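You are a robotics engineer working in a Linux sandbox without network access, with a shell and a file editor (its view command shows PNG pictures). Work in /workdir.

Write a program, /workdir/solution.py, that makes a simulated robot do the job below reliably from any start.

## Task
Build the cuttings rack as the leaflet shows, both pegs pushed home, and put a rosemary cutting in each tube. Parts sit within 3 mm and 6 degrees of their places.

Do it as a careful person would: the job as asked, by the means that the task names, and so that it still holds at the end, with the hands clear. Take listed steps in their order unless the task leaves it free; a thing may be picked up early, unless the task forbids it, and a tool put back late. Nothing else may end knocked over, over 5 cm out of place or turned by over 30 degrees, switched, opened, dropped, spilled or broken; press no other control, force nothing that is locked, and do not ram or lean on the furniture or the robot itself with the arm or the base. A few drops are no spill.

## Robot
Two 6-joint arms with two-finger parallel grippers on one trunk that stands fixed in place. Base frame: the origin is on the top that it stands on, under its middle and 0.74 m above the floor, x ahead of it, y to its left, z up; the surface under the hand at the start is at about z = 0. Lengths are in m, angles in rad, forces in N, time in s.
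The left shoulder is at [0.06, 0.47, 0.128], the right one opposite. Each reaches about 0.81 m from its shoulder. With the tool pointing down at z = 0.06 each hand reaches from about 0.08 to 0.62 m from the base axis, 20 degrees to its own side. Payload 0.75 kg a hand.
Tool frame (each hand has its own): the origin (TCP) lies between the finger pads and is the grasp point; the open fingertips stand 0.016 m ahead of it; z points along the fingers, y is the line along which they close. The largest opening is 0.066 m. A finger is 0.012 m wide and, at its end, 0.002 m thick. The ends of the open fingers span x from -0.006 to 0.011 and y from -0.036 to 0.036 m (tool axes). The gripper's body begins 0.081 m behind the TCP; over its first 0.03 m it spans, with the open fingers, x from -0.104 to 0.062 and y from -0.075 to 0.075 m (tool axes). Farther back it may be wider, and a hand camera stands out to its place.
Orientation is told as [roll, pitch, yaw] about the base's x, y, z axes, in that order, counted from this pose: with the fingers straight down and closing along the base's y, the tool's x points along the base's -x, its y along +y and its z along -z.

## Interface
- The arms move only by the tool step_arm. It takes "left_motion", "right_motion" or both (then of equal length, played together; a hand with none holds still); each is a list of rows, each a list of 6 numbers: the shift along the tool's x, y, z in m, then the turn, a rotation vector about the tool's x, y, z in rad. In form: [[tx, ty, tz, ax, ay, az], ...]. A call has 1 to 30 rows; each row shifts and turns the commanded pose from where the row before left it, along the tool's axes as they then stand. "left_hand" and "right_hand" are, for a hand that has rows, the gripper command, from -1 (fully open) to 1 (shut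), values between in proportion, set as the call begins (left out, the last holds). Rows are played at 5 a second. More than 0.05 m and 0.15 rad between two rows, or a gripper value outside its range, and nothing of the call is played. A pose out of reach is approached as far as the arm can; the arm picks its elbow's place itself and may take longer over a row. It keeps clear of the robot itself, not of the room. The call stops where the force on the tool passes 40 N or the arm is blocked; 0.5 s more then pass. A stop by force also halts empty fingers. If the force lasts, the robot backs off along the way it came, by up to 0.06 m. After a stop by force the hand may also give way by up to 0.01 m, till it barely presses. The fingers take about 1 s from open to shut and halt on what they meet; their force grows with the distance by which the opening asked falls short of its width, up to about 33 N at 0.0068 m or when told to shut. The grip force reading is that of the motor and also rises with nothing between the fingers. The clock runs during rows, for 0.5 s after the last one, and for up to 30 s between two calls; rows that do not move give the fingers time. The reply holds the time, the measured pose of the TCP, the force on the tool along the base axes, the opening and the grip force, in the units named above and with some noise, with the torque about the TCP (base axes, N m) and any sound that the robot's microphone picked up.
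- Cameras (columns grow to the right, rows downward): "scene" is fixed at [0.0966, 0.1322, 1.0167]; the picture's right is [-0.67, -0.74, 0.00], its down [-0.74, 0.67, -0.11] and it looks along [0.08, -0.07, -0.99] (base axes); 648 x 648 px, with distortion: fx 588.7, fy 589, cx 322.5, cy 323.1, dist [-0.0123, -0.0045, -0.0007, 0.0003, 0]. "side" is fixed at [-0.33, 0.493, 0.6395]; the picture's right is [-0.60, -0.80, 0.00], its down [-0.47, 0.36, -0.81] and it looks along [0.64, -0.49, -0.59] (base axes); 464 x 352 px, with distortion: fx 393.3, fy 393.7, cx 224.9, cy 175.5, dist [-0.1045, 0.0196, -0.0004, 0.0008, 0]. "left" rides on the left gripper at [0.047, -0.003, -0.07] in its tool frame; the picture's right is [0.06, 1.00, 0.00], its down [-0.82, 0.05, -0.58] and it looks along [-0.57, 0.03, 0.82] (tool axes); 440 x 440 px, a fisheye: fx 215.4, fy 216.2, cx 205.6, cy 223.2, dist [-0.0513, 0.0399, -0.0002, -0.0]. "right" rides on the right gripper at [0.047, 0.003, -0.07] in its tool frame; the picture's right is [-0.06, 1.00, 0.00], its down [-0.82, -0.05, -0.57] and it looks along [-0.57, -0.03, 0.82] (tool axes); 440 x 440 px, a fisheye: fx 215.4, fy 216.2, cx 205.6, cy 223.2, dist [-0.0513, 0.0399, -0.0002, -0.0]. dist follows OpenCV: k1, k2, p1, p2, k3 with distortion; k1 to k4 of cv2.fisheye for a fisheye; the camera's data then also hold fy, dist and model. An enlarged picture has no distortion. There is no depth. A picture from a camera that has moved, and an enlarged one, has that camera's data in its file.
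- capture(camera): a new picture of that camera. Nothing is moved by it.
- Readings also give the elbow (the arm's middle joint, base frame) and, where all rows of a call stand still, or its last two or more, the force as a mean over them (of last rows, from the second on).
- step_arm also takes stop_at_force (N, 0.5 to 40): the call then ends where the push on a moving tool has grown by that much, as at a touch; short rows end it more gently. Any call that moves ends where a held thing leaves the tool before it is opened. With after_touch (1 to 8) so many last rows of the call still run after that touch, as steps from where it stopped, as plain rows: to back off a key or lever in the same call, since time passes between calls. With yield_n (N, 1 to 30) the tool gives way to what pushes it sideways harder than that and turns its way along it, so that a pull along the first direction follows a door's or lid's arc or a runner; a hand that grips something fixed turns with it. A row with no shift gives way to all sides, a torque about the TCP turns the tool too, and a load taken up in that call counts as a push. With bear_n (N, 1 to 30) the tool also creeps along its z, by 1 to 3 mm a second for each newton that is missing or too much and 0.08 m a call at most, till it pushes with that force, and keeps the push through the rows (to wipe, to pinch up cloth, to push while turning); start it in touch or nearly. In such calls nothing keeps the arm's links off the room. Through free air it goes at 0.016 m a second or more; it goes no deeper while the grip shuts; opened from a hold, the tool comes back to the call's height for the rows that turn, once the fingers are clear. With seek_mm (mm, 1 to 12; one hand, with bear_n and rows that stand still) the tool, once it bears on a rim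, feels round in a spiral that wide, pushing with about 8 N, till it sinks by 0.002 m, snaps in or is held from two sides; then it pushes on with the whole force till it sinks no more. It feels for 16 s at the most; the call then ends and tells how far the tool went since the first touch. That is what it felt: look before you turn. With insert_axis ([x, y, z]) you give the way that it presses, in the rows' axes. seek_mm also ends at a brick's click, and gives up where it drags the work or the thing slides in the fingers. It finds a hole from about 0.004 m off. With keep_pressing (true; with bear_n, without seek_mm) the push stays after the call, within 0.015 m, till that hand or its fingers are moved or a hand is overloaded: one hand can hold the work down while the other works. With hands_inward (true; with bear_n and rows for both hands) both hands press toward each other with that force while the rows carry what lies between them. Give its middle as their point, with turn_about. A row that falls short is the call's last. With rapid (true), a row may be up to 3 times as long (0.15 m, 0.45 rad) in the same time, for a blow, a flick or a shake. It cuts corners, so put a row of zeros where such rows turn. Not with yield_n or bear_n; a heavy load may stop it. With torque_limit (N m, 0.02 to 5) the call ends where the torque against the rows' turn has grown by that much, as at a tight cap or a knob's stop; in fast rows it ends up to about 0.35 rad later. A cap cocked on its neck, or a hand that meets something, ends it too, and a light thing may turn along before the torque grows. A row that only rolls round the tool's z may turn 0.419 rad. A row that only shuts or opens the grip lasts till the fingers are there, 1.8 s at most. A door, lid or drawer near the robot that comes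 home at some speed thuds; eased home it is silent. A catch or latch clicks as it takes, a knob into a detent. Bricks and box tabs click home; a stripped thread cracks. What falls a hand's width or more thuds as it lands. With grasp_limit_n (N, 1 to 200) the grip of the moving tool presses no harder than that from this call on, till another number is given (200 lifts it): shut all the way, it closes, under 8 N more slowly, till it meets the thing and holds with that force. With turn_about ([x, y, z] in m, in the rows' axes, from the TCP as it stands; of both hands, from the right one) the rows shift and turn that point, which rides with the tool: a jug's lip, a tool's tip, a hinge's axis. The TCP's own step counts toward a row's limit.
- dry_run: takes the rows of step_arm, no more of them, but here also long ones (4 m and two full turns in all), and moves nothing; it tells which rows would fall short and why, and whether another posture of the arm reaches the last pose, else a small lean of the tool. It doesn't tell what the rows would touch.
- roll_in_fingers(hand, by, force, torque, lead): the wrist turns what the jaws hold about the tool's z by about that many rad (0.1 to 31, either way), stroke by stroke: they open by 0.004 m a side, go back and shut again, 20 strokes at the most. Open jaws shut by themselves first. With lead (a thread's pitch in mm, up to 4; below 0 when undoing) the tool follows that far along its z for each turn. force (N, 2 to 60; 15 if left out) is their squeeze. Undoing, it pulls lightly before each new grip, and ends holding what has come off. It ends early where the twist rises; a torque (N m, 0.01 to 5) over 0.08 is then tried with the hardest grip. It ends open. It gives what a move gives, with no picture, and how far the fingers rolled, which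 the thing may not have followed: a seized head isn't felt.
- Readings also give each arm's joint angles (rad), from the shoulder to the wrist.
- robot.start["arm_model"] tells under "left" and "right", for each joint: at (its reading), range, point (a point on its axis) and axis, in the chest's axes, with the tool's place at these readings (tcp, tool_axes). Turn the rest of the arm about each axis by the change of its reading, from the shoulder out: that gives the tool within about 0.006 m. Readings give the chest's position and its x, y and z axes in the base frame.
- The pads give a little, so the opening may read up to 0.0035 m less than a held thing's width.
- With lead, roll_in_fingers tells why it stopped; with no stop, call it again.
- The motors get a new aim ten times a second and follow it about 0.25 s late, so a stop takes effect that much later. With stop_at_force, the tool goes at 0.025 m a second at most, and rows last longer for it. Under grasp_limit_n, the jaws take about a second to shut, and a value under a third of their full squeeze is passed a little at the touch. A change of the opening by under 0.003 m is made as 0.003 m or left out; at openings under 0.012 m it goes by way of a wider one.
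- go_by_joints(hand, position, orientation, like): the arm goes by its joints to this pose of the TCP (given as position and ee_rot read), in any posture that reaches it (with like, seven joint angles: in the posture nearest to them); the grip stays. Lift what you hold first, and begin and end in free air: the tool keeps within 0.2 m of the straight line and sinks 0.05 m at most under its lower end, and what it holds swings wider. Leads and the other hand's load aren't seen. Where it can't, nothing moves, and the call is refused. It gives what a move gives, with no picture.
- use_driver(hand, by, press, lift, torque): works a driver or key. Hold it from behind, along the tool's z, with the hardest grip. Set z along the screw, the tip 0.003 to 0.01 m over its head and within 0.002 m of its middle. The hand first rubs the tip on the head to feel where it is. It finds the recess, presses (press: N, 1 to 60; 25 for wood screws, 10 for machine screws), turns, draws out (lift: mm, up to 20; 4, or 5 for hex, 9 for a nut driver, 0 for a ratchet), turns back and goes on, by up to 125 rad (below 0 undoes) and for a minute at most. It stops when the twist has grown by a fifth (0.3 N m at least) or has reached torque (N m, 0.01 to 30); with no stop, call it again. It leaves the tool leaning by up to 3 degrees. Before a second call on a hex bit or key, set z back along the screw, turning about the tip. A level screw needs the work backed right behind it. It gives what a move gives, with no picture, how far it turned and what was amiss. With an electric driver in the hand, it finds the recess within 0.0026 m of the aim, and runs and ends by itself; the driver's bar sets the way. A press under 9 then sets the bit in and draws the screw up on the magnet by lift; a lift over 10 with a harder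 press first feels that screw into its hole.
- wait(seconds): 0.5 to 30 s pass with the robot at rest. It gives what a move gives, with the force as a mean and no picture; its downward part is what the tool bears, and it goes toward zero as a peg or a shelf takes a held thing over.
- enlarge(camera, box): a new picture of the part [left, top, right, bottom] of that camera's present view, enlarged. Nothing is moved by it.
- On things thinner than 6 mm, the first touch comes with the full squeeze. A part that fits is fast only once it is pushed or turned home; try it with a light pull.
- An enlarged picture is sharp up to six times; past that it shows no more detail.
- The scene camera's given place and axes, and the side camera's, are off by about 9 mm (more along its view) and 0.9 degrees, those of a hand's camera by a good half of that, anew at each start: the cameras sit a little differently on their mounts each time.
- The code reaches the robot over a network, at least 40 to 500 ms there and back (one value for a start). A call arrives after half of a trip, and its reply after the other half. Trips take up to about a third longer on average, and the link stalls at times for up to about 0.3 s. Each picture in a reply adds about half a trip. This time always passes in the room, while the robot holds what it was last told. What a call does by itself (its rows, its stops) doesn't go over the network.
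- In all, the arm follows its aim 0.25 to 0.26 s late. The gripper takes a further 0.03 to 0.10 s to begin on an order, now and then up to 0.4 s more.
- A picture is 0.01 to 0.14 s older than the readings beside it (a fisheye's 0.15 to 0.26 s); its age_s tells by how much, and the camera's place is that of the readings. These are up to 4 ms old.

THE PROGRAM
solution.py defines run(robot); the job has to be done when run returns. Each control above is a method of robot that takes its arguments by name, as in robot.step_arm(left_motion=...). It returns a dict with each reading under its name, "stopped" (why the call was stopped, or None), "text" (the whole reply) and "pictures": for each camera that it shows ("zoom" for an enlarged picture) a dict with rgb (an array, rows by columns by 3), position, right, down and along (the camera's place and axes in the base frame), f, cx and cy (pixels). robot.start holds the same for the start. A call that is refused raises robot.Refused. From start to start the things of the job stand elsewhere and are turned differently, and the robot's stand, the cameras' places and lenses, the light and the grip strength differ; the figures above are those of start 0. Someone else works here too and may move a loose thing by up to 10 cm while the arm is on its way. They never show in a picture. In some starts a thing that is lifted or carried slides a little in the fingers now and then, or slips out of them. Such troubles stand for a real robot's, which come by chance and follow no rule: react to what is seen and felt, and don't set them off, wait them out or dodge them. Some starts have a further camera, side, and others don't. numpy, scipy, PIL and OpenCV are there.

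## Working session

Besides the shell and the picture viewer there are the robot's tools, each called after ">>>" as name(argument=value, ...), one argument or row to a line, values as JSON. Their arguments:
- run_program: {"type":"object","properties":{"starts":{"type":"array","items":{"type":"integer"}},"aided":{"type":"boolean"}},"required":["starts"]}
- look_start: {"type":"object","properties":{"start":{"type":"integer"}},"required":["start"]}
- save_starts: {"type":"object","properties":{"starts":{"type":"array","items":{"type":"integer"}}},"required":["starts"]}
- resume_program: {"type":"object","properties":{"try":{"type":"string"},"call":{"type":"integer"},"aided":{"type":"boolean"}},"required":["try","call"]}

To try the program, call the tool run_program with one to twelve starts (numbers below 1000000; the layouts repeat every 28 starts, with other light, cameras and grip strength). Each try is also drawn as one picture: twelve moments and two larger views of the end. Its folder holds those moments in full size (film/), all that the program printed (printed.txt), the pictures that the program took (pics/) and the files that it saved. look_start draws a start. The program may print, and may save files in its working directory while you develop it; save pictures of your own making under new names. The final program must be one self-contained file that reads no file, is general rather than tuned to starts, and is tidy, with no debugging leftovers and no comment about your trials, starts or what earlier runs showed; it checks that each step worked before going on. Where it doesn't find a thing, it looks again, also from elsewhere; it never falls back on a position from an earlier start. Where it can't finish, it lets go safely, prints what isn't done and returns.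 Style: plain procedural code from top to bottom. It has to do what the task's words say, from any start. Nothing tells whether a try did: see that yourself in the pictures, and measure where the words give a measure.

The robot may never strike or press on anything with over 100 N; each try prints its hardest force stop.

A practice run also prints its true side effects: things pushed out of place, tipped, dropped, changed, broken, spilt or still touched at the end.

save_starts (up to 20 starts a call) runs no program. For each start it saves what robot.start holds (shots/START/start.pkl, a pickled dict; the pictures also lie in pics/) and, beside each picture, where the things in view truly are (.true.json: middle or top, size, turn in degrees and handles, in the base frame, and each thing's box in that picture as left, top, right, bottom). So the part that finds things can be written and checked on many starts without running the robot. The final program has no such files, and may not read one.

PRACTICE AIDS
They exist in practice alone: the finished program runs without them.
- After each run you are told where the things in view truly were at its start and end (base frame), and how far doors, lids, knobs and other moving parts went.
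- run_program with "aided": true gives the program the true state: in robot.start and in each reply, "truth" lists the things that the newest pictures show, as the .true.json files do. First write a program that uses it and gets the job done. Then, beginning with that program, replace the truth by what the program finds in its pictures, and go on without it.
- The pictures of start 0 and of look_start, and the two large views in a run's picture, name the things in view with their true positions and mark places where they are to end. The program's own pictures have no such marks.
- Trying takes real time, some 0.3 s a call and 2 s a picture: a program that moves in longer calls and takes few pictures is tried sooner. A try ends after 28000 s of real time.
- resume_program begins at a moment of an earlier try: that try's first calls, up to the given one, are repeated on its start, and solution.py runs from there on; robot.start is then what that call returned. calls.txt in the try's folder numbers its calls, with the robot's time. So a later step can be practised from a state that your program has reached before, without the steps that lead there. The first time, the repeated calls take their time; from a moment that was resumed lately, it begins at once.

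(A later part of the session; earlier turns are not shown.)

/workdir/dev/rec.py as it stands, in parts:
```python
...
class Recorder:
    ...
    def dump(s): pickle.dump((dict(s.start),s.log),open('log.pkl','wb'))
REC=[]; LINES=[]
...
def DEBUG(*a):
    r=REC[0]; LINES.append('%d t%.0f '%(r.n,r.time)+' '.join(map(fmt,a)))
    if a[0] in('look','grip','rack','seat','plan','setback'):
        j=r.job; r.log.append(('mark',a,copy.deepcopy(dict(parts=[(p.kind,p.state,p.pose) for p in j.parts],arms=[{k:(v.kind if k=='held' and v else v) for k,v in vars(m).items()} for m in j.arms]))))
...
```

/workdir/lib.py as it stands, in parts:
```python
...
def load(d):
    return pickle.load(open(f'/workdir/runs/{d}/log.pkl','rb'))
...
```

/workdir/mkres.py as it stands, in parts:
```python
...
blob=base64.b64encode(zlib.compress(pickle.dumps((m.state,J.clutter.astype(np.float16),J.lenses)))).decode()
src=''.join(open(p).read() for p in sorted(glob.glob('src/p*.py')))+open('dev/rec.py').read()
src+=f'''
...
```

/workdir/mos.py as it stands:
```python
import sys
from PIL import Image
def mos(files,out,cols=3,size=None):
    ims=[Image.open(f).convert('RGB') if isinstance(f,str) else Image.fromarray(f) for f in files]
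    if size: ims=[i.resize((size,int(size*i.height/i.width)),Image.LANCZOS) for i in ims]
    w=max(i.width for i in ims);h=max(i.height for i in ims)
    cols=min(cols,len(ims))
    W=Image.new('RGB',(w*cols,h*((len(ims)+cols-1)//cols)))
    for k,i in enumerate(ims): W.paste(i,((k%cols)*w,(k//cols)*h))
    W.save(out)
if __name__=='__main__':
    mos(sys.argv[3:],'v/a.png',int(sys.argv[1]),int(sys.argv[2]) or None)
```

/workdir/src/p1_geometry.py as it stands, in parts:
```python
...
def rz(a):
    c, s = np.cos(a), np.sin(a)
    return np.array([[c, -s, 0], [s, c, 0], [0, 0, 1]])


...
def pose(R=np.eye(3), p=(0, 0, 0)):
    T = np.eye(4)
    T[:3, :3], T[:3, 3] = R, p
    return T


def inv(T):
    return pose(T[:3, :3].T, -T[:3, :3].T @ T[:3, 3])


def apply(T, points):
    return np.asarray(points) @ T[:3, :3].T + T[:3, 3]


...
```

>>> run_program(
  starts=[2,3,4,7],
  aided=true,
)

```text
start 2: the program crashed; ended at 488 s after 211 calls; force stops 0; side effects: rack key1 is still touched; picture: runs/016_start2/film.png
truly, at the start (base frame, m): slate base middle [0.262, 0.131, 0.012], turned -73.0 degrees; oak rail middle [0.401, 0.088, 0.008], turned -93.0 degrees; oak upright middle [0.376, 0.315, 0.081], turned -90.0 degrees; walnut peg middle [0.261, 0.324, 0.05], turned -80.0 degrees; clear tube middle [0.226, 0.375, 0.067], turned -90.0 degrees; clear tube middle [0.286, 0.375, 0.067], turned -90.0 degrees; clear tube middle [0.346, 0.375, 0.067], turned -90.0 degrees; clear tube middle [0.406, 0.375, 0.067], turned -90.0 degrees; oak upright middle [0.376, -0.115, 0.091], turned -90.0 degrees; walnut peg middle [0.296, -0.126, 0.06], turned -79.0 degrees; corked cutting middle [0.065, -0.24, 0.015], turned 157.0 degrees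; corked cutting middle [0.26, -0.303, 0.014], turned -178.0 degrees; corked cutting middle [0.485, -0.208, 0.015], turned -170.0 degrees; corked cutting middle [0.149, -0.198, 0.015], turned 122.0 degrees; rack leaflet middle [0.611, 0.07, 0.133], turned -89.0 degrees; water tank middle [0.399, -0.305, 0.05], turned -90.0 degrees
truly, at the end (base frame, m): slate base middle [0.259, 0.124, 0.012], turned -75.0 degrees; oak rail middle [0.265, 0.126, 0.095], turned -74.0 degrees; oak upright middle [0.228, 0.246, 0.066], turned -74.0 degrees; walnut peg middle [0.219, 0.243, 0.107], turned -74.0 degrees; clear tube middle [0.226, 0.375, 0.067], turned -90.0 degrees; clear tube middle [0.286, 0.375, 0.067], turned -90.0 degrees; clear tube middle [0.346, 0.375, 0.067], turned -90.0 degrees; clear tube middle [0.406, 0.375, 0.067], turned -90.0 degrees; oak upright middle [0.297, 0.005, 0.069], turned -74.0 degrees; walnut peg middle [0.289, 0.003, 0.11], turned -73.0 degrees; corked cutting middle [0.065, -0.24, 0.015], turned 157.0 degrees; corked cutting middle [0.26, -0.303, 0.014], turned -178.0 degrees; corked cutting middle [0.485, -0.208, 0.015], turned -170.0 degrees; corked cutting middle [0.149, -0.198, 0.015], turned 122.0 degrees; water tank middle [0.399, -0.305, 0.05], turned -90.0 degrees; rack leaflet middle [0.611, 0.07, 0.133], turned -89.0 degrees
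the peg is not in the fingers as it was
~~~^^^^^^^^^^^^^^^^^^^^^^^^^^^^^^^^^^^^^^^^^
  File "solution.py", line 608, in play
    raise Setback(f"the {arm.name} arm was stopped: {reply['stopped']}")
<run_path>.Setback: the right arm was stopped: stopped in row 6 (right hand): the arm was blocked; the commanded pose is now the measured one

Traceback (most recent call last):
  File "solution.py", line 1536, in run
    robot.dump(); open('debug.txt','w').write('\n'.join(LINES)+'\n'); print('t',robot.time,round(time.time()-t0))
    ~~~~~~~~~~^^
  File "solution.py", line 1520, in dump
    def dump(s): pickle.dump((dict(s.start),s.log),open('log.pkl','wb'))
                 ~~~~~~~~~~~^^^^^^^^^^^^^^^^^^^^^^^^^^^^^^^^^^^^^^^^^^^^
_pickle.PicklingError: Can't pickle <class '<run_path>.Setback'>: import of module '<run_path>' failed

start 3: the program crashed; ended at 978 s after 492 calls; force stops 0; side effects: rack sprig1 is still touched; picture: runs/016_start3/film.png
truly, at the start (base frame, m): slate base middle [0.256, 0.05, 0.012], turned -90.0 degrees; oak rail middle [0.377, 0.053, 0.008], turned -102.0 degrees; oak upright middle [0.376, 0.265, 0.081], turned -90.0 degrees; walnut peg middle [0.281, 0.265, 0.05], turned 112.0 degrees; clear tube middle [0.226, 0.325, 0.067], turned -90.0 degrees; clear tube middle [0.286, 0.325, 0.067], turned -90.0 degrees; clear tube middle [0.346, 0.325, 0.067], turned -90.0 degrees; clear tube middle [0.406, 0.325, 0.067], turned -90.0 degrees; oak upright middle [0.376, -0.165, 0.091], turned -90.0 degrees; walnut peg middle [0.292, -0.173, 0.06], turned -105.0 degrees; corked cutting middle [0.32, -0.306, 0.015], turned -117.0 degrees; corked cutting middle [0.136, -0.104, 0.015], turned -11.0 degrees; corked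 cutting middle [0.503, -0.219, 0.015], turned -175.0 degrees; corked cutting middle [0.211, -0.31, 0.015], turned 99.0 degrees; rack leaflet middle [0.58, 0.108, 0.133], turned -97.0 degrees; water tank middle [0.399, -0.355, 0.05], turned -90.0 degrees
truly, at the end (base frame, m): slate base middle [0.256, 0.05, 0.012], turned -90.0 degrees; oak rail middle [0.257, 0.05, 0.092], turned -90.0 degrees; oak upright middle [0.256, 0.175, 0.065], turned -90.0 degrees; walnut peg middle [0.24, 0.175, 0.104], turned -90.0 degrees; clear tube middle [0.256, 0.128, 0.071], turned -60.0 degrees; clear tube middle [0.256, 0.075, 0.071], turned -120.0 degrees; clear tube middle [0.256, -0.028, 0.071], turned -122.0 degrees; clear tube middle [0.256, 0.024, 0.071], turned -120.0 degrees; oak upright middle [0.256, -0.075, 0.065], turned -90.0 degrees; walnut peg middle [0.243, -0.075, 0.104], turned -90.0 degrees; corked cutting middle [0.32, -0.306, 0.015], turned -117.0 degrees; corked cutting middle [0.241, 0.6, 0.307], turned 124.0 degrees; corked cutting middle [0.503, -0.219, 0.015], turned -175.0 degrees; corked cutting middle [0.256, 0.128, 0.138], turned -150.0 degrees; waterer base middle [0.309, -0.7, 0.022], turned -90.0 degrees; pipe cross middle [0.284, -0.465, 0.021], turned -90.0 degrees
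the peg is not where it was
the rack is not where it was
the rack is not where it was
the rack is not where it was
the rack is not where it was
Traceback (most recent call last):
  File "solution.py", line 1536, in run
    robot.dump(); open('debug.txt','w').write('\n'.join(LINES)+'\n'); print('t',robot.time,round(time.time()-t0))
    ~~~~~~~~~~^^
  File "solution.py", line 1520, in dump
    def dump(s): pickle.dump((dict(s.start),s.log),open('log.pkl','wb'))
                 ~~~~~~~~~~~^^^^^^^^^^^^^^^^^^^^^^^^^^^^^^^^^^^^^^^^^^^^
_pickle.PicklingError: Can't pickle <class '<run_path>.Setback'>: import of module '<run_path>' failed

start 4: the program crashed; ended at 745 s after 402 calls; force stops 0; side effects: rack tube0 is still touched; picture: runs/016_start4/film.png
truly, at the start (base frame, m): slate base middle [0.265, 0.118, 0.012], turned -87.0 degrees; oak rail middle [0.371, 0.107, 0.008], turned -92.0 degrees; oak upright middle [0.376, 0.315, 0.081], turned -90.0 degrees; walnut peg middle [0.289, 0.311, 0.05], turned 77.0 degrees; clear tube middle [0.226, 0.375, 0.067], turned -90.0 degrees; clear tube middle [0.286, 0.375, 0.067], turned -90.0 degrees; clear tube middle [0.346, 0.375, 0.067], turned -90.0 degrees; clear tube middle [0.406, 0.375, 0.067], turned -90.0 degrees; oak upright middle [0.376, -0.115, 0.091], turned -90.0 degrees; walnut peg middle [0.24, -0.124, 0.06], turned -85.0 degrees; corked cutting middle [0.134, -0.019, 0.015], turned -54.0 degrees; corked cutting middle [0.152, -0.275, 0.014], turned -53.0 degrees; corked cutting middle [0.071, -0.114, 0.015], turned 102.0 degrees; corked cutting middle [0.484, -0.18, 0.015], turned -143.0 degrees; rack leaflet middle [0.557, 0.135, 0.133], turned -95.0 degrees; water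 tank middle [0.399, -0.305, 0.05], turned -90.0 degrees
truly, at the end (base frame, m): slate base middle [0.265, 0.118, 0.012], turned -87.0 degrees; oak rail middle [0.265, 0.118, 0.092], turned -87.0 degrees; oak upright middle [0.259, 0.243, 0.065], turned -87.0 degrees; walnut peg middle [0.241, 0.242, 0.104], turned -87.0 degrees; clear tube middle [0.235, 0.599, 0.278], turned -27.0 degrees; clear tube middle [0.263, 0.143, 0.071], turned -132.0 degrees; clear tube middle [0.267, 0.041, 0.071], turned -132.0 degrees; clear tube middle [0.266, 0.092, 0.071], turned -132.0 degrees; oak upright middle [0.27, -0.007, 0.065], turned -87.0 degrees; walnut peg middle [0.257, -0.007, 0.104], turned -88.0 degrees; corked cutting middle [0.134, -0.019, 0.015], turned -54.0 degrees; corked cutting middle [0.152, -0.275, 0.014], turned -53.0 degrees; corked cutting middle [0.071, -0.114, 0.015], turned 102.0 degrees; corked cutting middle [0.484, -0.18, 0.015], turned -143.0 degrees; waterer base middle [0.309, -0.65, 0.022], turned -90.0 degrees; pipe cross middle [0.284, -0.415, 0.021], turned -90.0 degrees
the tube does not sit in its place
the tube cannot be set in from this grip
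the tube cannot be set in from this grip
the tube cannot be set in from this grip
the tube cannot be set in from this grip
Traceback (most recent call last):
  File "solution.py", line 1536, in run
    robot.dump(); open('debug.txt','w').write('\n'.join(LINES)+'\n'); print('t',robot.time,round(time.time()-t0))
    ~~~~~~~~~~^^
  File "solution.py", line 1520, in dump
    def dump(s): pickle.dump((dict(s.start),s.log),open('log.pkl','wb'))
                 ~~~~~~~~~~~^^^^^^^^^^^^^^^^^^^^^^^^^^^^^^^^^^^^^^^^^^^^
_pickle.PicklingError: Can't pickle <class '<run_path>.Setback'>: import of module '<run_path>' failed

start 7: the program crashed; ended at 1085 s after 581 calls; force stops 0; side effects: none; picture: runs/016_start7/film.png
truly, at the start (base frame, m): slate base middle [0.282, -0.103, 0.012], turned -94.0 degrees; oak rail middle [0.4, -0.108, 0.008], turned -89.0 degrees; oak upright middle [0.376, 0.115, 0.081], turned -90.0 degrees; walnut peg middle [0.264, 0.117, 0.05], turned -63.0 degrees; clear tube middle [0.226, 0.175, 0.067], turned -90.0 degrees; clear tube middle [0.286, 0.175, 0.067], turned -90.0 degrees; clear tube middle [0.346, 0.175, 0.067], turned -90.0 degrees; clear tube middle [0.406, 0.175, 0.067], turned -90.0 degrees; oak upright middle [0.376, -0.315, 0.091], turned -90.0 degrees; walnut peg middle [0.28, -0.323, 0.06], turned -87.0 degrees; corked cutting middle [0.473, -0.456, 0.015], turned -10.0 degrees; corked cutting middle [0.196, -0.082, 0.014], turned -55.0 degrees; corked cutting middle [0.072, -0.141, 0.015], turned -119.0 degrees; corked cutting middle [0.293, -0.483, 0.015], turned 137.0 degrees; rack leaflet middle [0.581, -0.114, 0.133], turned -90.0 degrees; water tank middle [0.399, -0.505, 0.05], turned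 -90.0 degrees
truly, at the end (base frame, m): slate base middle [0.281, -0.104, 0.012], turned -94.0 degrees; oak rail middle [0.281, -0.104, 0.092], turned -94.0 degrees; oak upright middle [0.289, 0.021, 0.065], turned -94.0 degrees; walnut peg middle [0.259, -0.228, 0.104], turned -95.0 degrees; clear tube middle [0.277, -0.181, 0.071], turned -169.0 degrees; clear tube middle [0.287, -0.027, 0.071], turned -139.0 degrees; clear tube middle [0.282, -0.077, 0.071], turned -79.0 degrees; clear tube middle [0.28, -0.131, 0.071], turned -49.0 degrees; oak upright middle [0.273, -0.229, 0.065], turned -94.0 degrees; walnut peg middle [0.276, 0.021, 0.104], turned -94.0 degrees; corked cutting middle [0.28, -0.131, 0.138], turned 103.0 degrees; corked cutting middle [0.286, -0.028, 0.138], turned -142.0 degrees; corked cutting middle [0.282, -0.077, 0.138], turned 101.0 degrees; corked cutting middle [0.277, -0.181, 0.138], turned -124.0 degrees; pipe cross middle [0.284, -0.615, 0.021], turned -90.0 degrees; water tank middle [0.399, -0.505, 0.05], turned -90.0 degrees
the rail does not go in
Traceback (most recent call last):
  File "solution.py", line 1536, in run
    robot.dump(); open('debug.txt','w').write('\n'.join(LINES)+'\n'); print('t',robot.time,round(time.time()-t0))
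    ~~~~~~~~~~^^
  File "solution.py", line 1520, in dump
    def dump(s): pickle.dump((dict(s.start),s.log),open('log.pkl','wb'))
                 ~~~~~~~~~~~^^^^^^^^^^^^^^^^^^^^^^^^^^^^^^^^^^^^^^^^^^^^
_pickle.PicklingError: Can't pickle <class '<run_path>.Setback'>: import of module '<run_path>' failed
```

```bash
cd /workdir; python - <<'E'
s=open('dev/rec.py').read()
s=s.replace("r=REC[0]; LINES","a=tuple(str(x) if isinstance(x,Exception) else x for x in a)\n    r=REC[0]; LINES")
s=s.replace("""    robot.dump(); open('debug.txt','w').write('\\n'.join(LINES)+'\\n'); print""","""    open('debug.txt','w').write('\\n'.join(LINES)+'\\n'); robot.dump(); print""")
open('dev/rec.py','w').write(s)
E
grep -n "debug.txt" dev/rec.py; ls -la runs/016_start7 runs/016_start7/pics | head -40; ls runs/016_start7/pics | wc -l; tail -5 runs/016_start7/calls.txt; df -h /workdir | tail -1; du -sh runs
```

```text
31:    open('debug.txt','w').write('\n'.join(LINES)+'\n'); robot.dump(); print('t',robot.time,round(time.time()-t0))
runs/016_start7:
total 31084
drwxr-xr-x  4 agent agent     4096 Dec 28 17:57 .
drwxr-xr-x 30 agent agent     4096 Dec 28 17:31 ..
-rw-r--r--  1 agent agent    11981 Jan  1  1970 calls.txt
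drwxr-xr-x  2 agent agent     4096 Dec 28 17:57 film
-rw-r--r--  1 agent agent  1213994 Jan  1  1970 film.png
-rw-r--r--  1 agent agent 30491471 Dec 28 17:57 log.pkl
drwxr-xr-x  2 agent agent    12288 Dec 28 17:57 pics
-rw-r--r--  1 agent agent      737 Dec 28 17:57 printed.txt
-rw-r--r--  1 agent agent    75388 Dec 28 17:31 solution.py

runs/016_start7/pics:
total 38788
drwxr-xr-x 2 agent agent  12288 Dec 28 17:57 .
drwxr-xr-x 4 agent agent   4096 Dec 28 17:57 ..
-rw-r--r-- 1 agent agent    272 Jan  1  1970 000_left.json
-rw-r--r-- 1 agent agent 302900 Jan  1  1970 000_left.png
-rw-r--r-- 1 agent agent    275 Jan  1  1970 000_right.json
-rw-r--r-- 1 agent agent 266909 Jan  1  1970 000_right.png
-rw-r--r-- 1 agent agent    280 Jan  1  1970 000_scene.json
-rw-r--r-- 1 agent agent 598328 Jan  1  1970 000_scene.png
-rw-r--r-- 1 agent agent    277 Jan  1  1970 000_side.json
-rw-r--r-- 1 agent agent 280596 Jan  1  1970 000_side.png
-rw-r--r-- 1 agent agent    201 Jan  1  1970 007_zoom.json
-rw-r--r-- 1 agent agent 573389 Jan  1  1970 007_zoom.png
-rw-r--r-- 1 agent agent    200 Jan  1  1970 008_zoom.json
-rw-r--r-- 1 agent agent 572619 Jan  1  1970 008_zoom.png
-rw-r--r-- 1 agent agent    199 Jan  1  1970 009_zoom.json
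-rw-r--r-- 1 agent agent 527448 Jan  1  1970 009_zoom.png
-rw-r--r-- 1 agent agent    199 Jan  1  1970 010_zoom.json
-rw-r--r-- 1 agent agent 568155 Jan  1  1970 010_zoom.png
-rw-r--r-- 1 agent agent    275 Jan  1  1970 013_left.json
-rw-r--r-- 1 agent agent 311154 Jan  1  1970 013_left.png
-rw-r--r-- 1 agent agent    275 Jan  1  1970 015_left.json
-rw-r--r-- 1 agent agent 307445 Jan  1  1970 015_left.png
-rw-r--r-- 1 agent agent    272 Jan  1  1970 018_left.json
-rw-r--r-- 1 agent agent 316842 Jan  1  1970 018_left.png
-rw-r--r-- 1 agent agent    275 Jan  1  1970 020_left.json
-rw-r--r-- 1 agent agent 306675 Jan  1  1970 020_left.png
264
577 1076.4 s step_arm
578 1076.5 s capture
579 1083.6 s step_arm
580 1084.7 s step_arm
581 1085.0 s capture
/dev/vda        252G  2.9G   79G   4% /
802M	runs
```

View /workdir/runs/016_start7/film.png

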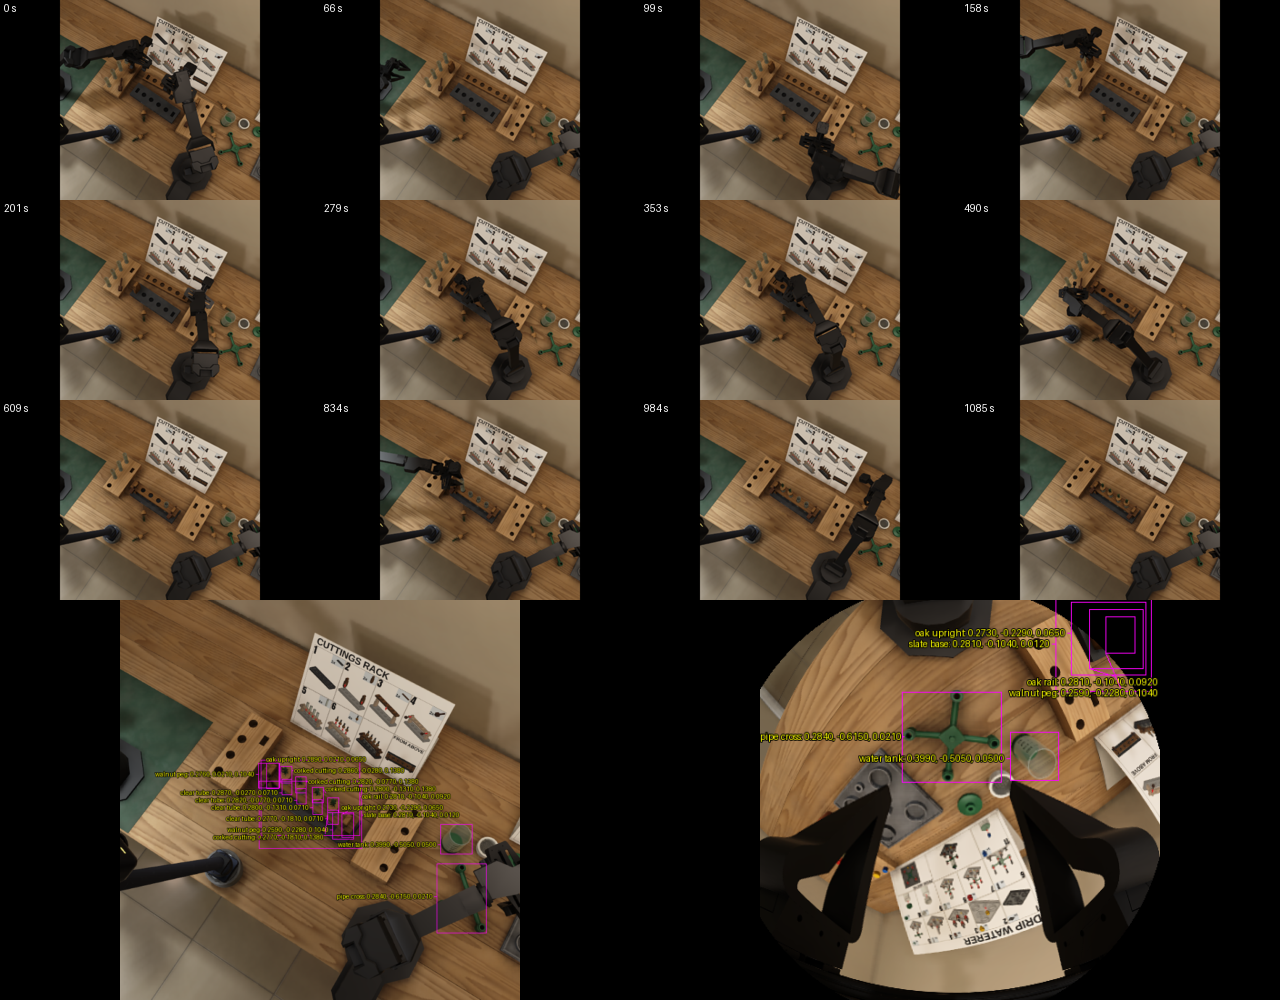

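```bash
cd /workdir; cat > salv.py <<'E'
import pickle,sys
for d in sys.argv[1:]:
    u=pickle._Unpickler(open(f'runs/{d}/log.pkl','rb'))
    try: u.load(); continue
    except Exception as e: print(type(e))
    st=u.metastack+[u.stack]
    S=st[0][0]; L=[e for e in st[1] if isinstance(e,tuple) and len(e)==3]
    print(d,len(L)); pickle.dump((S,L),open(f'runs/{d}/log.pkl','wb'))
E
python salv.py 016_start2 016_start3 016_start4 016_start7
cat > pg.py <<'E'
from lib import *
S,L=load(sys.argv[1]); n=0; last=None
for name,k,r in L:
    if name=='mark':
        if k[0] in('seat','plan','setback'): print(n,[np.round(x,2) if isinstance(x,(float,np.ndarray)) else x for x in k])
        continue
    n+=1
    if r.get('truth'):
        b=[t for t in r['truth'] if t['name']=='slate base']
        if b: last=b[0]
        if last:
            B=inv(pose(rz(np.radians(last['yaw'])),np.array(last['centre'])*[1,1,0]))
            s=[(t['name'][-4:],(apply(B,t['centre'])*1000).round(0).tolist(),t['tilt']) for t in r['truth'] if (t['name'] in('walnut peg','oak rail') and t['centre'][2]>0.08)]
            if s and name=='capture' and int(sys.argv[2])<=n<=int(sys.argv[3]): print('  ',n,last['centre'][:2],last['yaw'],s)
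E
python pg.py 016_start4 150 420
```

```text
<class 'EOFError'>
016_start2 261
<class 'EOFError'>
016_start3 223
<class 'EOFError'>
016_start4 459
<class 'EOFError'>
016_start7 196
42 ['plan', 'upright', 'left', np.float64(0.03), np.float64(0.0), None]
71 ['seat', np.float64(0.75), array([-0.25,  0.36,  0.44]), array([ 0.03,  0.12, -0.69])]
71 ['plan', 'upright', 'right', np.float64(0.07), np.float64(0.0), None]
100 ['seat', np.float64(0.83), array([-0.33,  0.27, -0.94]), array([ 0.15,  0.18, -0.17])]
100 ['plan', 'rail', 'left', np.float64(0.35), np.float64(0.0), None]
136 ['seat', np.float64(0.85), array([ 0.04, -0.05, -0.37]), array([ 0.16, -0.05, -0.24])]
136 ['plan', 'peg', 'left', np.float64(1.18), np.float64(90.0), None]
   151 [0.265, 0.118] -87.0 [('rail', [0.0, 0.0, 92.0], 0), (' peg', [-124.0, -79.0, 101.0], 5)]
   153 [0.265, 0.118] -87.0 [('rail', [0.0, 0.0, 92.0], 0), (' peg', [-125.0, -65.0, 107.0], 0)]
   169 [0.265, 0.118] -87.0 [('rail', [1.0, 5.0, 94.0], 4), (' peg', [-123.0, -6.0, 107.0], 3)]
   174 [0.265, 0.118] -87.0 [('rail', [0.0, 0.0, 92.0], 0), (' peg', [-125.0, -13.0, 104.0], 2)]
174 ['seat', np.float64(0.66), array([-0.27,  0.13,  1.65]), array([ 0.23, -0.01, -0.07])]
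174 ['plan', 'peg', 'right', np.float64(0.5), np.float64(90.0), None]
   180 [0.265, 0.118] -87.0 [('rail', [0.0, 0.0, 92.0], 0), (' peg', [-125.0, -13.0, 104.0], 2)]
   183 [0.265, 0.118] -87.0 [('rail', [0.0, 0.0, 92.0], 0), (' peg', [-125.0, -13.0, 104.0], 2)]
   189 [0.265, 0.118] -87.0 [('rail', [0.0, 0.0, 92.0], 0), (' peg', [-125.0, -13.0, 104.0], 2), (' peg', [241.0, -38.0, 97.0], 1)]
   191 [0.265, 0.118] -87.0 [('rail', [0.0, 0.0, 92.0], 0), (' peg', [-125.0, -13.0, 104.0], 2), (' peg', [124.0, -81.0, 107.0], 0)]
   193 [0.265, 0.118] -87.0 [('rail', [0.0, 0.0, 92.0], 0), (' peg', [-125.0, -13.0, 104.0], 2), (' peg', [125.0, -67.0, 105.0], 1)]
   208 [0.265, 0.118] -87.0 [('rail', [-1.0, 4.0, 94.0], 4), (' peg', [-126.0, -12.0, 107.0], 3), (' peg', [124.0, -7.0, 107.0], 3)]
   213 [0.265, 0.118] -87.0 [('rail', [0.0, 0.0, 92.0], 0), (' peg', [-125.0, -17.0, 104.0], 2), (' peg', [124.0, -15.0, 104.0], 2)]
213 ['seat', np.float64(0.77), array([-0.27, -0.63,  0.18]), array([ 0.27, -0.06, -0.  ])]
213 ['plan', 'tube', 'left', np.float64(0.05), np.float64(15.0), None]
   218 [0.265, 0.118] -87.0 [('rail', [0.0, 0.0, 92.0], 0), (' peg', [-125.0, -17.0, 104.0], 2), (' peg', [124.0, -15.0, 104.0], 2)]
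   221 [0.265, 0.118] -87.0 [('rail', [0.0, 0.0, 92.0], 0), (' peg', [-125.0, -17.0, 104.0], 2), (' peg', [124.0, -15.0, 104.0], 2)]
   227 [0.265, 0.118] -87.0 [('rail', [0.0, 0.0, 92.0], 0), (' peg', [-125.0, -17.0, 104.0], 2), (' peg', [124.0, -15.0, 104.0], 2)]
   229 [0.265, 0.118] -87.0 [('rail', [0.0, 0.0, 92.0], 0), (' peg', [-125.0, -17.0, 104.0], 2), (' peg', [124.0, -15.0, 104.0], 2)]
   231 [0.265, 0.118] -87.0 [('rail', [0.0, 0.0, 92.0], 0), (' peg', [-125.0, -17.0, 104.0], 2), (' peg', [124.0, -15.0, 104.0], 2)]
   244 [0.265, 0.118] -87.0 [('rail', [1.0, -0.0, 92.0], 0), (' peg', [-124.0, -18.0, 104.0], 2), (' peg', [126.0, -15.0, 104.0], 2)]
   246 [0.265, 0.118] -87.0 [('rail', [0.0, 0.0, 92.0], 0), (' peg', [-125.0, -17.0, 104.0], 2), (' peg', [125.0, -15.0, 104.0], 2)]
   251 [0.265, 0.118] -87.0 [('rail', [0.0, 0.0, 92.0], 0), (' peg', [-125.0, -17.0, 104.0], 2), (' peg', [125.0, -15.0, 104.0], 2)]
251 ['seat', np.float64(0.6), array([-0.16, -0.09, -0.51]), array([ 0.25, -0.17,  0.  ])]
251 ['plan', 'tube', 'left', np.float64(0.0), np.float64(0.0), None]
   254 [0.265, 0.118] -87.0 [('rail', [0.0, 0.0, 92.0], 0), (' peg', [-125.0, -17.0, 104.0], 2), (' peg', [125.0, -15.0, 104.0], 2)]
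   257 [0.265, 0.118] -87.0 [('rail', [0.0, 0.0, 92.0], 0), (' peg', [-125.0, -17.0, 104.0], 2), (' peg', [125.0, -15.0, 104.0], 2)]
   263 [0.265, 0.118] -87.0 [('rail', [0.0, 0.0, 92.0], 0), (' peg', [-125.0, -17.0, 104.0], 2), (' peg', [125.0, -15.0, 104.0], 2)]
   265 [0.265, 0.118] -87.0 [('rail', [0.0, 0.0, 92.0], 0), (' peg', [-125.0, -17.0, 104.0], 2), (' peg', [125.0, -15.0, 104.0], 2)]
   267 [0.265, 0.118] -87.0 [('rail', [0.0, 0.0, 92.0], 0), (' peg', [-125.0, -17.0, 104.0], 2), (' peg', [125.0, -15.0, 104.0], 2)]
   280 [0.265, 0.118] -87.0 [('rail', [1.0, -0.0, 92.0], 0), (' peg', [-124.0, -18.0, 104.0], 2), (' peg', [125.0, -15.0, 104.0], 2)]
   282 [0.265, 0.118] -87.0 [('rail', [1.0, -0.0, 92.0], 0), (' peg', [-124.0, -18.0, 104.0], 2), (' peg', [125.0, -15.0, 104.0], 2)]
   287 [0.265, 0.118] -87.0 [('rail', [1.0, -0.0, 92.0], 0), (' peg', [-124.0, -18.0, 104.0], 2), (' peg', [125.0, -15.0, 104.0], 2)]
287 ['seat', np.float64(0.63), array([ 0.3 ,  0.43, -0.1 ]), array([ 0.04, -0.14,  0.  ])]
287 ['plan', 'tube', 'left', np.float64(0.0), np.float64(0.0), None]
   290 [0.265, 0.118] -87.0 [('rail', [1.0, -0.0, 92.0], 0), (' peg', [-124.0, -18.0, 104.0], 2), (' peg', [125.0, -15.0, 104.0], 2)]
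   293 [0.265, 0.118] -87.0 [('rail', [1.0, -0.0, 92.0], 0), (' peg', [-124.0, -18.0, 104.0], 2), (' peg', [125.0, -15.0, 104.0], 2)]
   299 [0.265, 0.118] -87.0 [('rail', [1.0, -0.0, 92.0], 0), (' peg', [-124.0, -18.0, 104.0], 2), (' peg', [125.0, -15.0, 104.0], 2)]
   301 [0.265, 0.118] -87.0 [('rail', [1.0, -0.0, 92.0], 0), (' peg', [-124.0, -18.0, 104.0], 2), (' peg', [125.0, -15.0, 104.0], 2)]
   303 [0.265, 0.118] -87.0 [('rail', [1.0, -0.0, 92.0], 0), (' peg', [-124.0, -18.0, 104.0], 2), (' peg', [125.0, -15.0, 104.0], 2)]
   316 [0.265, 0.118] -87.0 [('rail', [1.0, -0.0, 92.0], 0), (' peg', [-124.0, -18.0, 104.0], 2), (' peg', [125.0, -15.0, 104.0], 2)]
   318 [0.265, 0.118] -87.0 [('rail', [1.0, -0.0, 92.0], 0), (' peg', [-124.0, -18.0, 104.0], 2), (' peg', [125.0, -15.0, 104.0], 2)]
   323 [0.265, 0.118] -87.0 [('rail', [1.0, -0.0, 92.0], 0), (' peg', [-124.0, -18.0, 104.0], 2), (' peg', [125.0, -15.0, 104.0], 2)]
323 ['seat', np.float64(0.66), array([ 0.97, -0.61,  0.02]), array([-0.03, -0.1 ,  0.  ])]
323 ['plan', 'tube', 'left', np.float64(0.04), np.float64(0.0), None]
   326 [0.265, 0.118] -87.0 [('rail', [1.0, -0.0, 92.0], 0), (' peg', [-124.0, -18.0, 104.0], 2), (' peg', [125.0, -15.0, 104.0], 2)]
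   329 [0.265, 0.118] -87.0 [('rail', [1.0, -0.0, 92.0], 0), (' peg', [-124.0, -18.0, 104.0], 2), (' peg', [125.0, -15.0, 104.0], 2)]
   335 [0.265, 0.118] -87.0 [('rail', [1.0, -0.0, 92.0], 0), (' peg', [-124.0, -18.0, 104.0], 2), (' peg', [125.0, -15.0, 104.0], 2)]
   337 [0.265, 0.118] -87.0 [('rail', [1.0, -0.0, 92.0], 0), (' peg', [-124.0, -18.0, 104.0], 2), (' peg', [125.0, -15.0, 104.0], 2)]
   339 [0.265, 0.118] -87.0 [('rail', [1.0, -0.0, 92.0], 0), (' peg', [-124.0, -18.0, 104.0], 2), (' peg', [125.0, -15.0, 104.0], 2)]
   355 [0.265, 0.118] -87.0 [('rail', [2.0, -0.0, 92.0], 0), (' peg', [-123.0, -17.0, 104.0], 1), (' peg', [126.0, -15.0, 105.0], 1)]
```

```bash
cd /workdir; python pg.py 016_start2 140 420; tail -22 runs/016_start2/calls.txt; python - <<'E'
from lib import *
S,L=load('016_start2'); n=0
for name,k,r in L:
    if name=='mark':
        if n>185: print('    ',k)
        continue
    n+=1
    if n>185 and 'right_force' in r: print(n,name,r['right_position'],r['right_force'],r['right_opening'])
E
```

```text
45 ['plan', 'upright', 'left', np.float64(0.05), np.float64(0.0), None]
75 ['seat', np.float64(0.7), array([-0.24,  0.59, -0.86]), array([ 0.13,  0.03, -0.09])]
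75 ['plan', 'upright', 'right', np.float64(0.15), np.float64(15.0), None]
104 ['seat', np.float64(0.77), array([ 0.2 ,  0.64, -0.86]), array([ 0.2 , -0.06, -0.15])]
104 ['plan', 'rail', 'left', np.float64(0.03), np.float64(0.0), None]
137 ['seat', np.float64(0.83), array([-0.18,  0.46, -0.19]), array([ 0.19, -0.18, -0.11])]
137 ['plan', 'peg', 'left', np.float64(1.68), np.float64(90.0), None]
   140 [0.262, 0.131] -73.0 [('rail', [0.0, 0.0, 92.0], 0)]
   143 [0.262, 0.131] -73.0 [('rail', [0.0, 0.0, 92.0], 0)]
   149 [0.262, 0.131] -73.0 [('rail', [0.0, 0.0, 92.0], 0), (' peg', [-186.0, 56.0, 89.0], 0)]
   151 [0.262, 0.131] -73.0 [('rail', [0.0, 0.0, 92.0], 0), (' peg', [-127.0, -78.0, 106.0], 0)]
   153 [0.262, 0.131] -73.0 [('rail', [0.0, 0.0, 92.0], 0), (' peg', [-127.0, -67.0, 105.0], 0)]
   167 [0.262, 0.131] -74.0 [('rail', [0.0, 4.0, 94.0], 4), (' peg', [-124.0, -7.0, 107.0], 4)]
   169 [0.262, 0.131] -74.0 [('rail', [0.0, 5.0, 94.0], 5), (' peg', [-124.0, -6.0, 108.0], 4)]
   174 [0.262, 0.131] -74.0 [('rail', [-0.0, 0.0, 92.0], 0), (' peg', [-125.0, -14.0, 104.0], 2)]
174 ['seat', np.float64(0.74), array([ 0.12, -0.71,  0.28]), array([0.23, 0.23, 0.03])]
174 ['plan', 'peg', 'right', np.float64(0.57), np.float64(90.0), None]
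   179 [0.262, 0.131] -74.0 [('rail', [-0.0, 0.0, 92.0], 0), (' peg', [-125.0, -14.0, 104.0], 2)]
   182 [0.262, 0.131] -74.0 [('rail', [-0.0, 0.0, 92.0], 0), (' peg', [-125.0, -14.0, 104.0], 2)]
   188 [0.262, 0.131] -74.0 [('rail', [-0.0, 0.0, 92.0], 0), (' peg', [-125.0, -14.0, 104.0], 2), (' peg', [259.0, -38.0, 98.0], 0)]
   190 [0.262, 0.131] -74.0 [('rail', [-0.0, 0.0, 92.0], 0), (' peg', [-125.0, -14.0, 104.0], 2), (' peg', [127.0, -80.0, 106.0], 1)]
   192 [0.262, 0.131] -74.0 [('rail', [-0.0, 0.0, 92.0], 0), (' peg', [-125.0, -14.0, 104.0], 2), (' peg', [128.0, -65.0, 107.0], 1)]
   206 [0.262, 0.131] -74.0 [('rail', [-1.0, 4.0, 94.0], 4), (' peg', [-126.0, -11.0, 106.0], 4), (' peg', [123.0, -5.0, 107.0], 4)]
190 449.4 s capture
191 451.8 s step_arm
192 452.2 s capture
193 454.6 s step_arm
194 456.6 s step_arm
195 458.6 s step_arm
196 460.5 s step_arm
197 462.7 s step_arm
198 464.8 s step_arm
199 466.8 s step_arm
200 468.7 s step_arm
201 470.6 s step_arm
202 472.5 s step_arm
203 474.5 s step_arm
204 476.5 s step_arm
205 478.4 s step_arm
206 478.9 s capture
207 481.4 s step_arm
208 481.9 s capture
209 484.1 s wait
210 487.4 s step_arm
211 487.8 s capture
186 step_arm [0.2758, -0.1299, 0.0673] [-1.4, -0.1, 4.3] 0.0189
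187 step_arm [0.2765, -0.1308, 0.1051] [-1.0, -0.5, -4.0] 0.0189
     ('grip', 'peg', np.float64(0.6485201792076699), 168, array([-0.178,  0.088, -0.298, -0.001, -1.026,  0.019]))
189 step_arm [0.1995, -0.0168, 0.1121] [-1.1, -8.4, -1.7] 0.0189
     ('grip', 'peg', np.float64(0.6167269467932781), 170, array([-0.045, -0.055, -0.656, -0.029,  0.551,  0.077]))
     ('rack', np.float64(0.605178573027229), 236, array([-0.266,  0.194,  0.731, -0.017,  0.001, -0.317]))
191 step_arm [0.2136, -0.0137, 0.1126] [-2.7, -7.4, -0.4] 0.0189
     ('grip', 'peg', np.float64(0.613954758546819), 170, array([ 0.06 ,  0.051, -0.076,  0.01 ,  0.504, -0.053]))
     ('rack', np.float64(0.6390503473636852), 258, array([ 0.007,  0.251,  0.267,  0.003, -0.005,  0.319]))
193 step_arm [0.2184, -0.0107, 0.1111] [-3.3, -7.7, -0.4] 0.0189
194 step_arm [0.2218, -0.0101, 0.1115] [-2.9, -7.6, -2.0] 0.0189
195 step_arm [0.2255, -0.0094, 0.1114] [-3.2, -7.3, -1.5] 0.0189
196 step_arm [0.2283, -0.0075, 0.1115] [-2.7, -8.1, -2.4] 0.0189
197 step_arm [0.2336, -0.006, 0.1123] [-3.7, -7.9, -1.8] 0.0189
198 step_arm [0.2392, -0.0048, 0.1134] [-3.3, -8.3, -3.5] 0.0189
199 step_arm [0.245, -0.0028, 0.1146] [-3.4, -7.3, -3.0] 0.0189
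200 step_arm [0.2492, -0.0019, 0.1145] [-4.5, -9.1, -2.9] 0.0189
201 step_arm [0.2537, -0.0001, 0.1143] [-3.5, -9.7, -3.4] 0.0189
202 step_arm [0.2589, 0.0021, 0.1145] [-4.9, -10.3, -2.3] 0.0189
203 step_arm [0.2629, 0.0037, 0.1142] [-4.4, -10.3, -2.3] 0.0189
204 step_arm [0.2677, 0.0048, 0.1139] [-4.8, -9.3, -2.7] 0.0189
205 step_arm [0.2699, 0.0065, 0.1144] [-7.3, -11.0, -2.0] 0.0189
     ('grip', 'peg', np.float64(0.45189719255270866), 104, array([ 0.452,  0.134, -0.649,  0.067, -2.848, -0.028]))
207 step_arm [0.2722, 0.008, 0.1153] [-7.6, -13.0, 0.9] 0.0189
```

```bash
cd /workdir; python - <<'E'
from lib import *
for d,a in (('016_start4',330),('016_start7',105)):
  S,L=load(d); n=0
  for name,k,r in L:
    if name=='mark':
        if n>a: print('    ',[np.round(x,2).tolist() if isinstance(x,(float,np.ndarray)) else x for x in k])
        continue
    n+=1
    h='left' if d[-1]=='4' else 'right'
    if n>a and 'right_force' in r: print(n,len(k.get(h+'_motion',[])),r[h+'_position'],r[h+'_force'])
    if n>a and name=='capture': print(n,[(t['name'][-4:],t['centre'],t['tilt'],t['yaw']) for t in r['truth'] if (t['name']=='clear tube' and t['centre'][1]>0.16 and d[-1]=='4') or (d[-1]=='7' and t['name'][:3]=='oak')])
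E
ls runs/016_start3/pics | tail -32 | grep png | tr '\n' ' '
```

```text
331 5 [0.2266, 0.3709, 0.1292] [0.1, 0.2, 2.5]
332 5 [0.2268, 0.3718, 0.1215] [-0.1, 0.5, 2.6]
333 1 [0.227, 0.3721, 0.1203] [0.7, 0.2, 7.0]
334 10 [0.2259, 0.3727, 0.1964] [0.9, -0.3, -3.7]
335 [('tube', [0.226, 0.376, 0.143], 0, -90.0)]
     ['grip', 'tube', 0.68, 139, [0.87, 0.08, -1.87, -0.19, 0.79, -0.0]]
336 13 [0.2648, 0.1904, 0.2412] [-1.9, 3.1, -2.7]
337 [('tube', [0.265, 0.193, 0.187], 1, -118.0)]
     ['grip', 'tube', 0.65, 138, [-0.43, -0.07, 0.36, 0.35, -0.54, -0.0]]
     ['rack', 0.7, 267, [-0.05, -0.24, 0.1, -0.01, -0.01, 0.03]]
338 6 [0.2631, 0.1932, 0.2278] [3.8, -4.4, 1.9]
339 [('tube', [0.264, 0.196, 0.174], 0, -117.0)]
     ['grip', 'tube', 0.69, 138, [-0.02, 0.02, -0.03, 0.04, -0.02, -0.0]]
     ['rack', 0.72, 263, [-0.12, 0.16, 0.13, -0.01, 0.01, -0.05]]
340 5 [0.2612, 0.1916, 0.2223] [0.3, 0.4, 2.1]
341 5 [0.2613, 0.192, 0.2188] [2.3, -3.6, 2.0]
342 5 [0.2614, 0.1922, 0.2112] [2.7, -4.2, 6.5]
343 5 [0.2616, 0.1918, 0.2109] [3.3, -4.3, 9.9]
344 6 [0.2616, 0.1912, 0.2022] [3.5, -1.8, 10.8]
345 13 [0.2616, 0.1916, 0.2017] [2.3, -4.9, 7.0]
346 14 [0.2622, 0.1914, 0.1992] [2.4, -4.6, 5.7]
347 6 [0.2621, 0.1911, 0.1829] [2.5, -1.5, 10.5]
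348 13 [0.2618, 0.1917, 0.1812] [4.0, -5.1, 4.8]
349 6 [0.2606, 0.1918, 0.1583] [2.1, -0.8, 2.5]
350 6 [0.2603, 0.1925, 0.1429] [0.1, -0.4, 2.0]
351 5 [0.2608, 0.1924, 0.1367] [0.8, -0.5, 2.1]
352 5 [0.2609, 0.192, 0.133] [-0.1, 0.1, 2.1]
353 5 [0.2609, 0.1921, 0.128] [-0.1, -1.1, 2.9]
354 5 [0.261, 0.1919, 0.1198] [-0.1, 0.0, 3.4]
355 [('tube', [0.262, 0.193, 0.099], 4, -118.0)]
     ['grip', 'tube', 0.31, 88, [-2.22, -0.12, -0.01, -0.15, 0.37, 0.0]]
356 5 [0.2609, 0.1921, 0.1194] [2.9, -1.8, 0.7]
357 1 [0.2608, 0.1922, 0.1193] [1.2, -1.4, 0.8]
358 9 [0.2595, 0.1925, 0.1794] [0.0, -0.5, -4.0]
359 1 [0.2593, 0.1924, 0.1809] [0.8, -2.3, -1.3]
106 1 [0.399, -0.099, 0.0794] [-4.9, -5.7, -0.5]
107 7 [0.3992, -0.0989, 0.0494] [0.3, 1.5, 2.6]
108 [('rail', [0.4, -0.108, 0.008], 0, -89.0), ('ight', [0.29, 0.021, 0.065], 0, -94.0), ('ight', [0.274, -0.228, 0.065], 0, -94.0)]
     ['look', 'rail', 0.81, [-0.02, 0.11, 0.27], [-0.03, -0.02, -0.0]]
109 5 [0.3986, -0.1002, 0.0363] [1.2, 0.2, 2.4]
110 5 [0.3986, -0.1003, 0.0259] [-0.2, -0.1, 1.6]
111 5 [0.3993, -0.1001, 0.0193] [-0.3, -0.1, 2.7]
112 1 [0.3989, -0.0996, 0.0189] [2.4, 1.3, 8.3]
113 7 [0.3987, -0.1004, 0.0549] [-0.9, -1.0, -5.5]
114 [('rail', [0.4, -0.109, 0.044], 1, -89.0), ('ight', [0.29, 0.021, 0.065], 0, -94.0), ('ight', [0.274, -0.228, 0.065], 0, -94.0)]
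     ['grip', 'rail', 0.87, 295, [0.84, -0.1, -0.46, 0.21, -0.1, 0.08]]
115 12 [0.2802, -0.0946, 0.1656] [-2.8, -6.6, -3.8]
116 [('rail', [0.282, -0.104, 0.155], 0, -94.0), ('ight', [0.29, 0.021, 0.065], 0, -94.0), ('ight', [0.274, -0.228, 0.065], 0, -94.0)]
     ['grip', 'rail', 0.89, 295, [0.02, 0.0, 0.01, 0.07, -0.01, -0.01]]
     ['rack', 0.73, 148, [0.28, -0.26, 0.24, -0.0, 0.0, -0.14]]
117 5 [0.2806, -0.0931, 0.1521] [0.4, 1.1, 1.4]
118 [('rail', [0.282, -0.102, 0.141], 0, -94.0), ('ight', [0.29, 0.021, 0.065], 0, -94.0), ('ight', [0.274, -0.228, 0.065], 0, -94.0)]
     ['grip', 'rail', 0.88, 295, [-0.0, -0.01, 0.0, 0.01, 0.0, 0.01]]
     ['rack', 0.75, 132, [-0.46, 0.1, -0.13, -0.0, -0.0, 0.02]]
119 5 [0.2805, -0.0935, 0.1473] [0.8, 1.1, 1.2]
120 5 [0.28, -0.0938, 0.1449] [0.5, 2.5, 1.0]
121 5 [0.28, -0.0948, 0.1351] [1.0, 1.1, 0.9]
122 5 [0.2802, -0.0944, 0.1317] [-0.3, 1.0, 0.7]
123 5 [0.2799, -0.095, 0.1246] [1.6, 1.1, 0.9]
124 5 [0.2802, -0.0943, 0.1195] [-0.1, 1.7, 0.8]
125 5 [0.2804, -0.0942, 0.1182] [-0.3, 1.1, 4.0]
126 5 [0.2803, -0.0945, 0.1147] [0.5, 1.9, 2.0]
127 5 [0.2806, -0.0932, 0.1114] [-0.7, 0.7, 7.1]
128 14 [0.2804, -0.0933, 0.1114] [2.7, 6.6, 1.8]
129 15 [0.2805, -0.093, 0.1114] [3.6, 5.7, 6.5]
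130 15 [0.2804, -0.0928, 0.1114] [0.3, 2.8, 3.9]
131 6 [0.2798, -0.0923, 0.1185] [1.3, 2.5, -7.5]
132 5 [0.2795, -0.0926, 0.1231] [1.6, 5.5, -8.8]
133 5 [0.2784, -0.0949, 0.1323] [0.1, 0.0, -5.2]
134 6 [0.2787, -0.0945, 0.1551] [0.4, 3.1, -3.9]
135 5 [0.2796, -0.0939, 0.1509] [1.5, 2.9, 1.4]
136 [('rail', [0.281, -0.103, 0.14], 5, -94.0), ('ight', [0.288, 0.015, 0.081], 7, -94.0), ('ight', [0.273, -0.229, 0.065], 0, -94.0)]
     ['grip', 'rail', 0.87, 283, [0.06, 0.03, -0.15, -0.15, 4.42, -0.14]]
     ['rack', 0.66, 130, [-0.39, -0.39, 0.25, -0.0, -0.0, 0.02]]
137 7 [0.2791, -0.0958, 0.1448] [3.9, 6.5, 0.1]
138 5 [0.2798, -0.096, 0.1438] [1.3, 2.7, 0.6]
139 5 [0.2803, -0.0946, 0.14] [0.6, -0.5, 3.9]
140 14 [0.2796, -0.0952, 0.1347] [3.2, 7.1, -0.5]
141 5 [0.2799, -0.0957, 0.1326] [1.1, 0.9, 1.3]
142 5 [0.2805, -0.0952, 0.1269] [0.8, 0.2, 1.2]
143 5 [0.2801, -0.0959, 0.1222] [1.3, 1.5, 2.4]
144 5 [0.2802, -0.0958, 0.1197] [-0.4, 1.0, 6.7]
145 5 [0.2803, -0.095, 0.1194] [-0.3, -1.4, 13.9]
146 14 [0.2801, -0.0954, 0.1194] [3.8, 5.1, 3.6]
147 15 [0.2801, -0.0951, 0.1195] [2.7, 3.4, 3.8]
148 15 [0.2801, -0.0942, 0.1197] [1.5, 3.4, 5.4]
149 6 [0.2798, -0.0951, 0.1288] [-1.2, -1.4, -5.4]
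150 5 [0.2796, -0.096, 0.1341] [-0.3, 0.0, -3.9]
151 6 [0.2794, -0.0959, 0.1546] [0.1, 0.7, -3.9]
152 5 [0.2806, -0.0951, 0.1528] [1.3, 3.5, 1.1]
153 [('rail', [0.282, -0.103, 0.142], 1, -94.0), ('ight', [0.29, 0.021, 0.065], 0, -94.0), ('ight', [0.273, -0.229, 0.065], 0, -94.0)]
     ['grip', 'rail', 0.9, 282, [0.06, 0.01, -0.17, -0.13, 0.86, -0.04]]
     ['rack', 0.69, 133, [0.24, -0.46, 0.62, 0.0, 0.0, 0.02]]
154 5 [0.28, -0.0964, 0.1439] [4.4, 6.5, -1.0]
155 5 [0.2797, -0.0965, 0.142] [2.4, 5.0, -0.8]
156 5 [0.2803, -0.0964, 0.1362] [1.2, 1.5, 2.2]
157 5 [0.2806, -0.0956, 0.134] [0.2, 1.0, 1.1]
158 5 [0.2806, -0.0959, 0.1284] [0.1, 0.5, 2.0]
159 5 [0.2809, -0.0954, 0.1224] [0.6, 1.1, 1.5]
160 5 [0.2807, -0.0955, 0.1197] [0.6, 0.0, 3.1]
161 5 [0.2804, -0.095, 0.1195] [-1.3, -0.7, 13.1]
162 14 [0.2801, -0.0956, 0.1194] [1.5, 4.7, 3.1]
513_left.png 517_zoom.png 518_zoom.png 519_zoom.png 520_zoom.png 523_left.png 527_zoom.png 528_zoom.png 529_zoom.png 530_zoom.png 533_left.png 537_zoom.png 538_zoom.png 539_zoom.png 540_zoom.png 541_scene.png 
```

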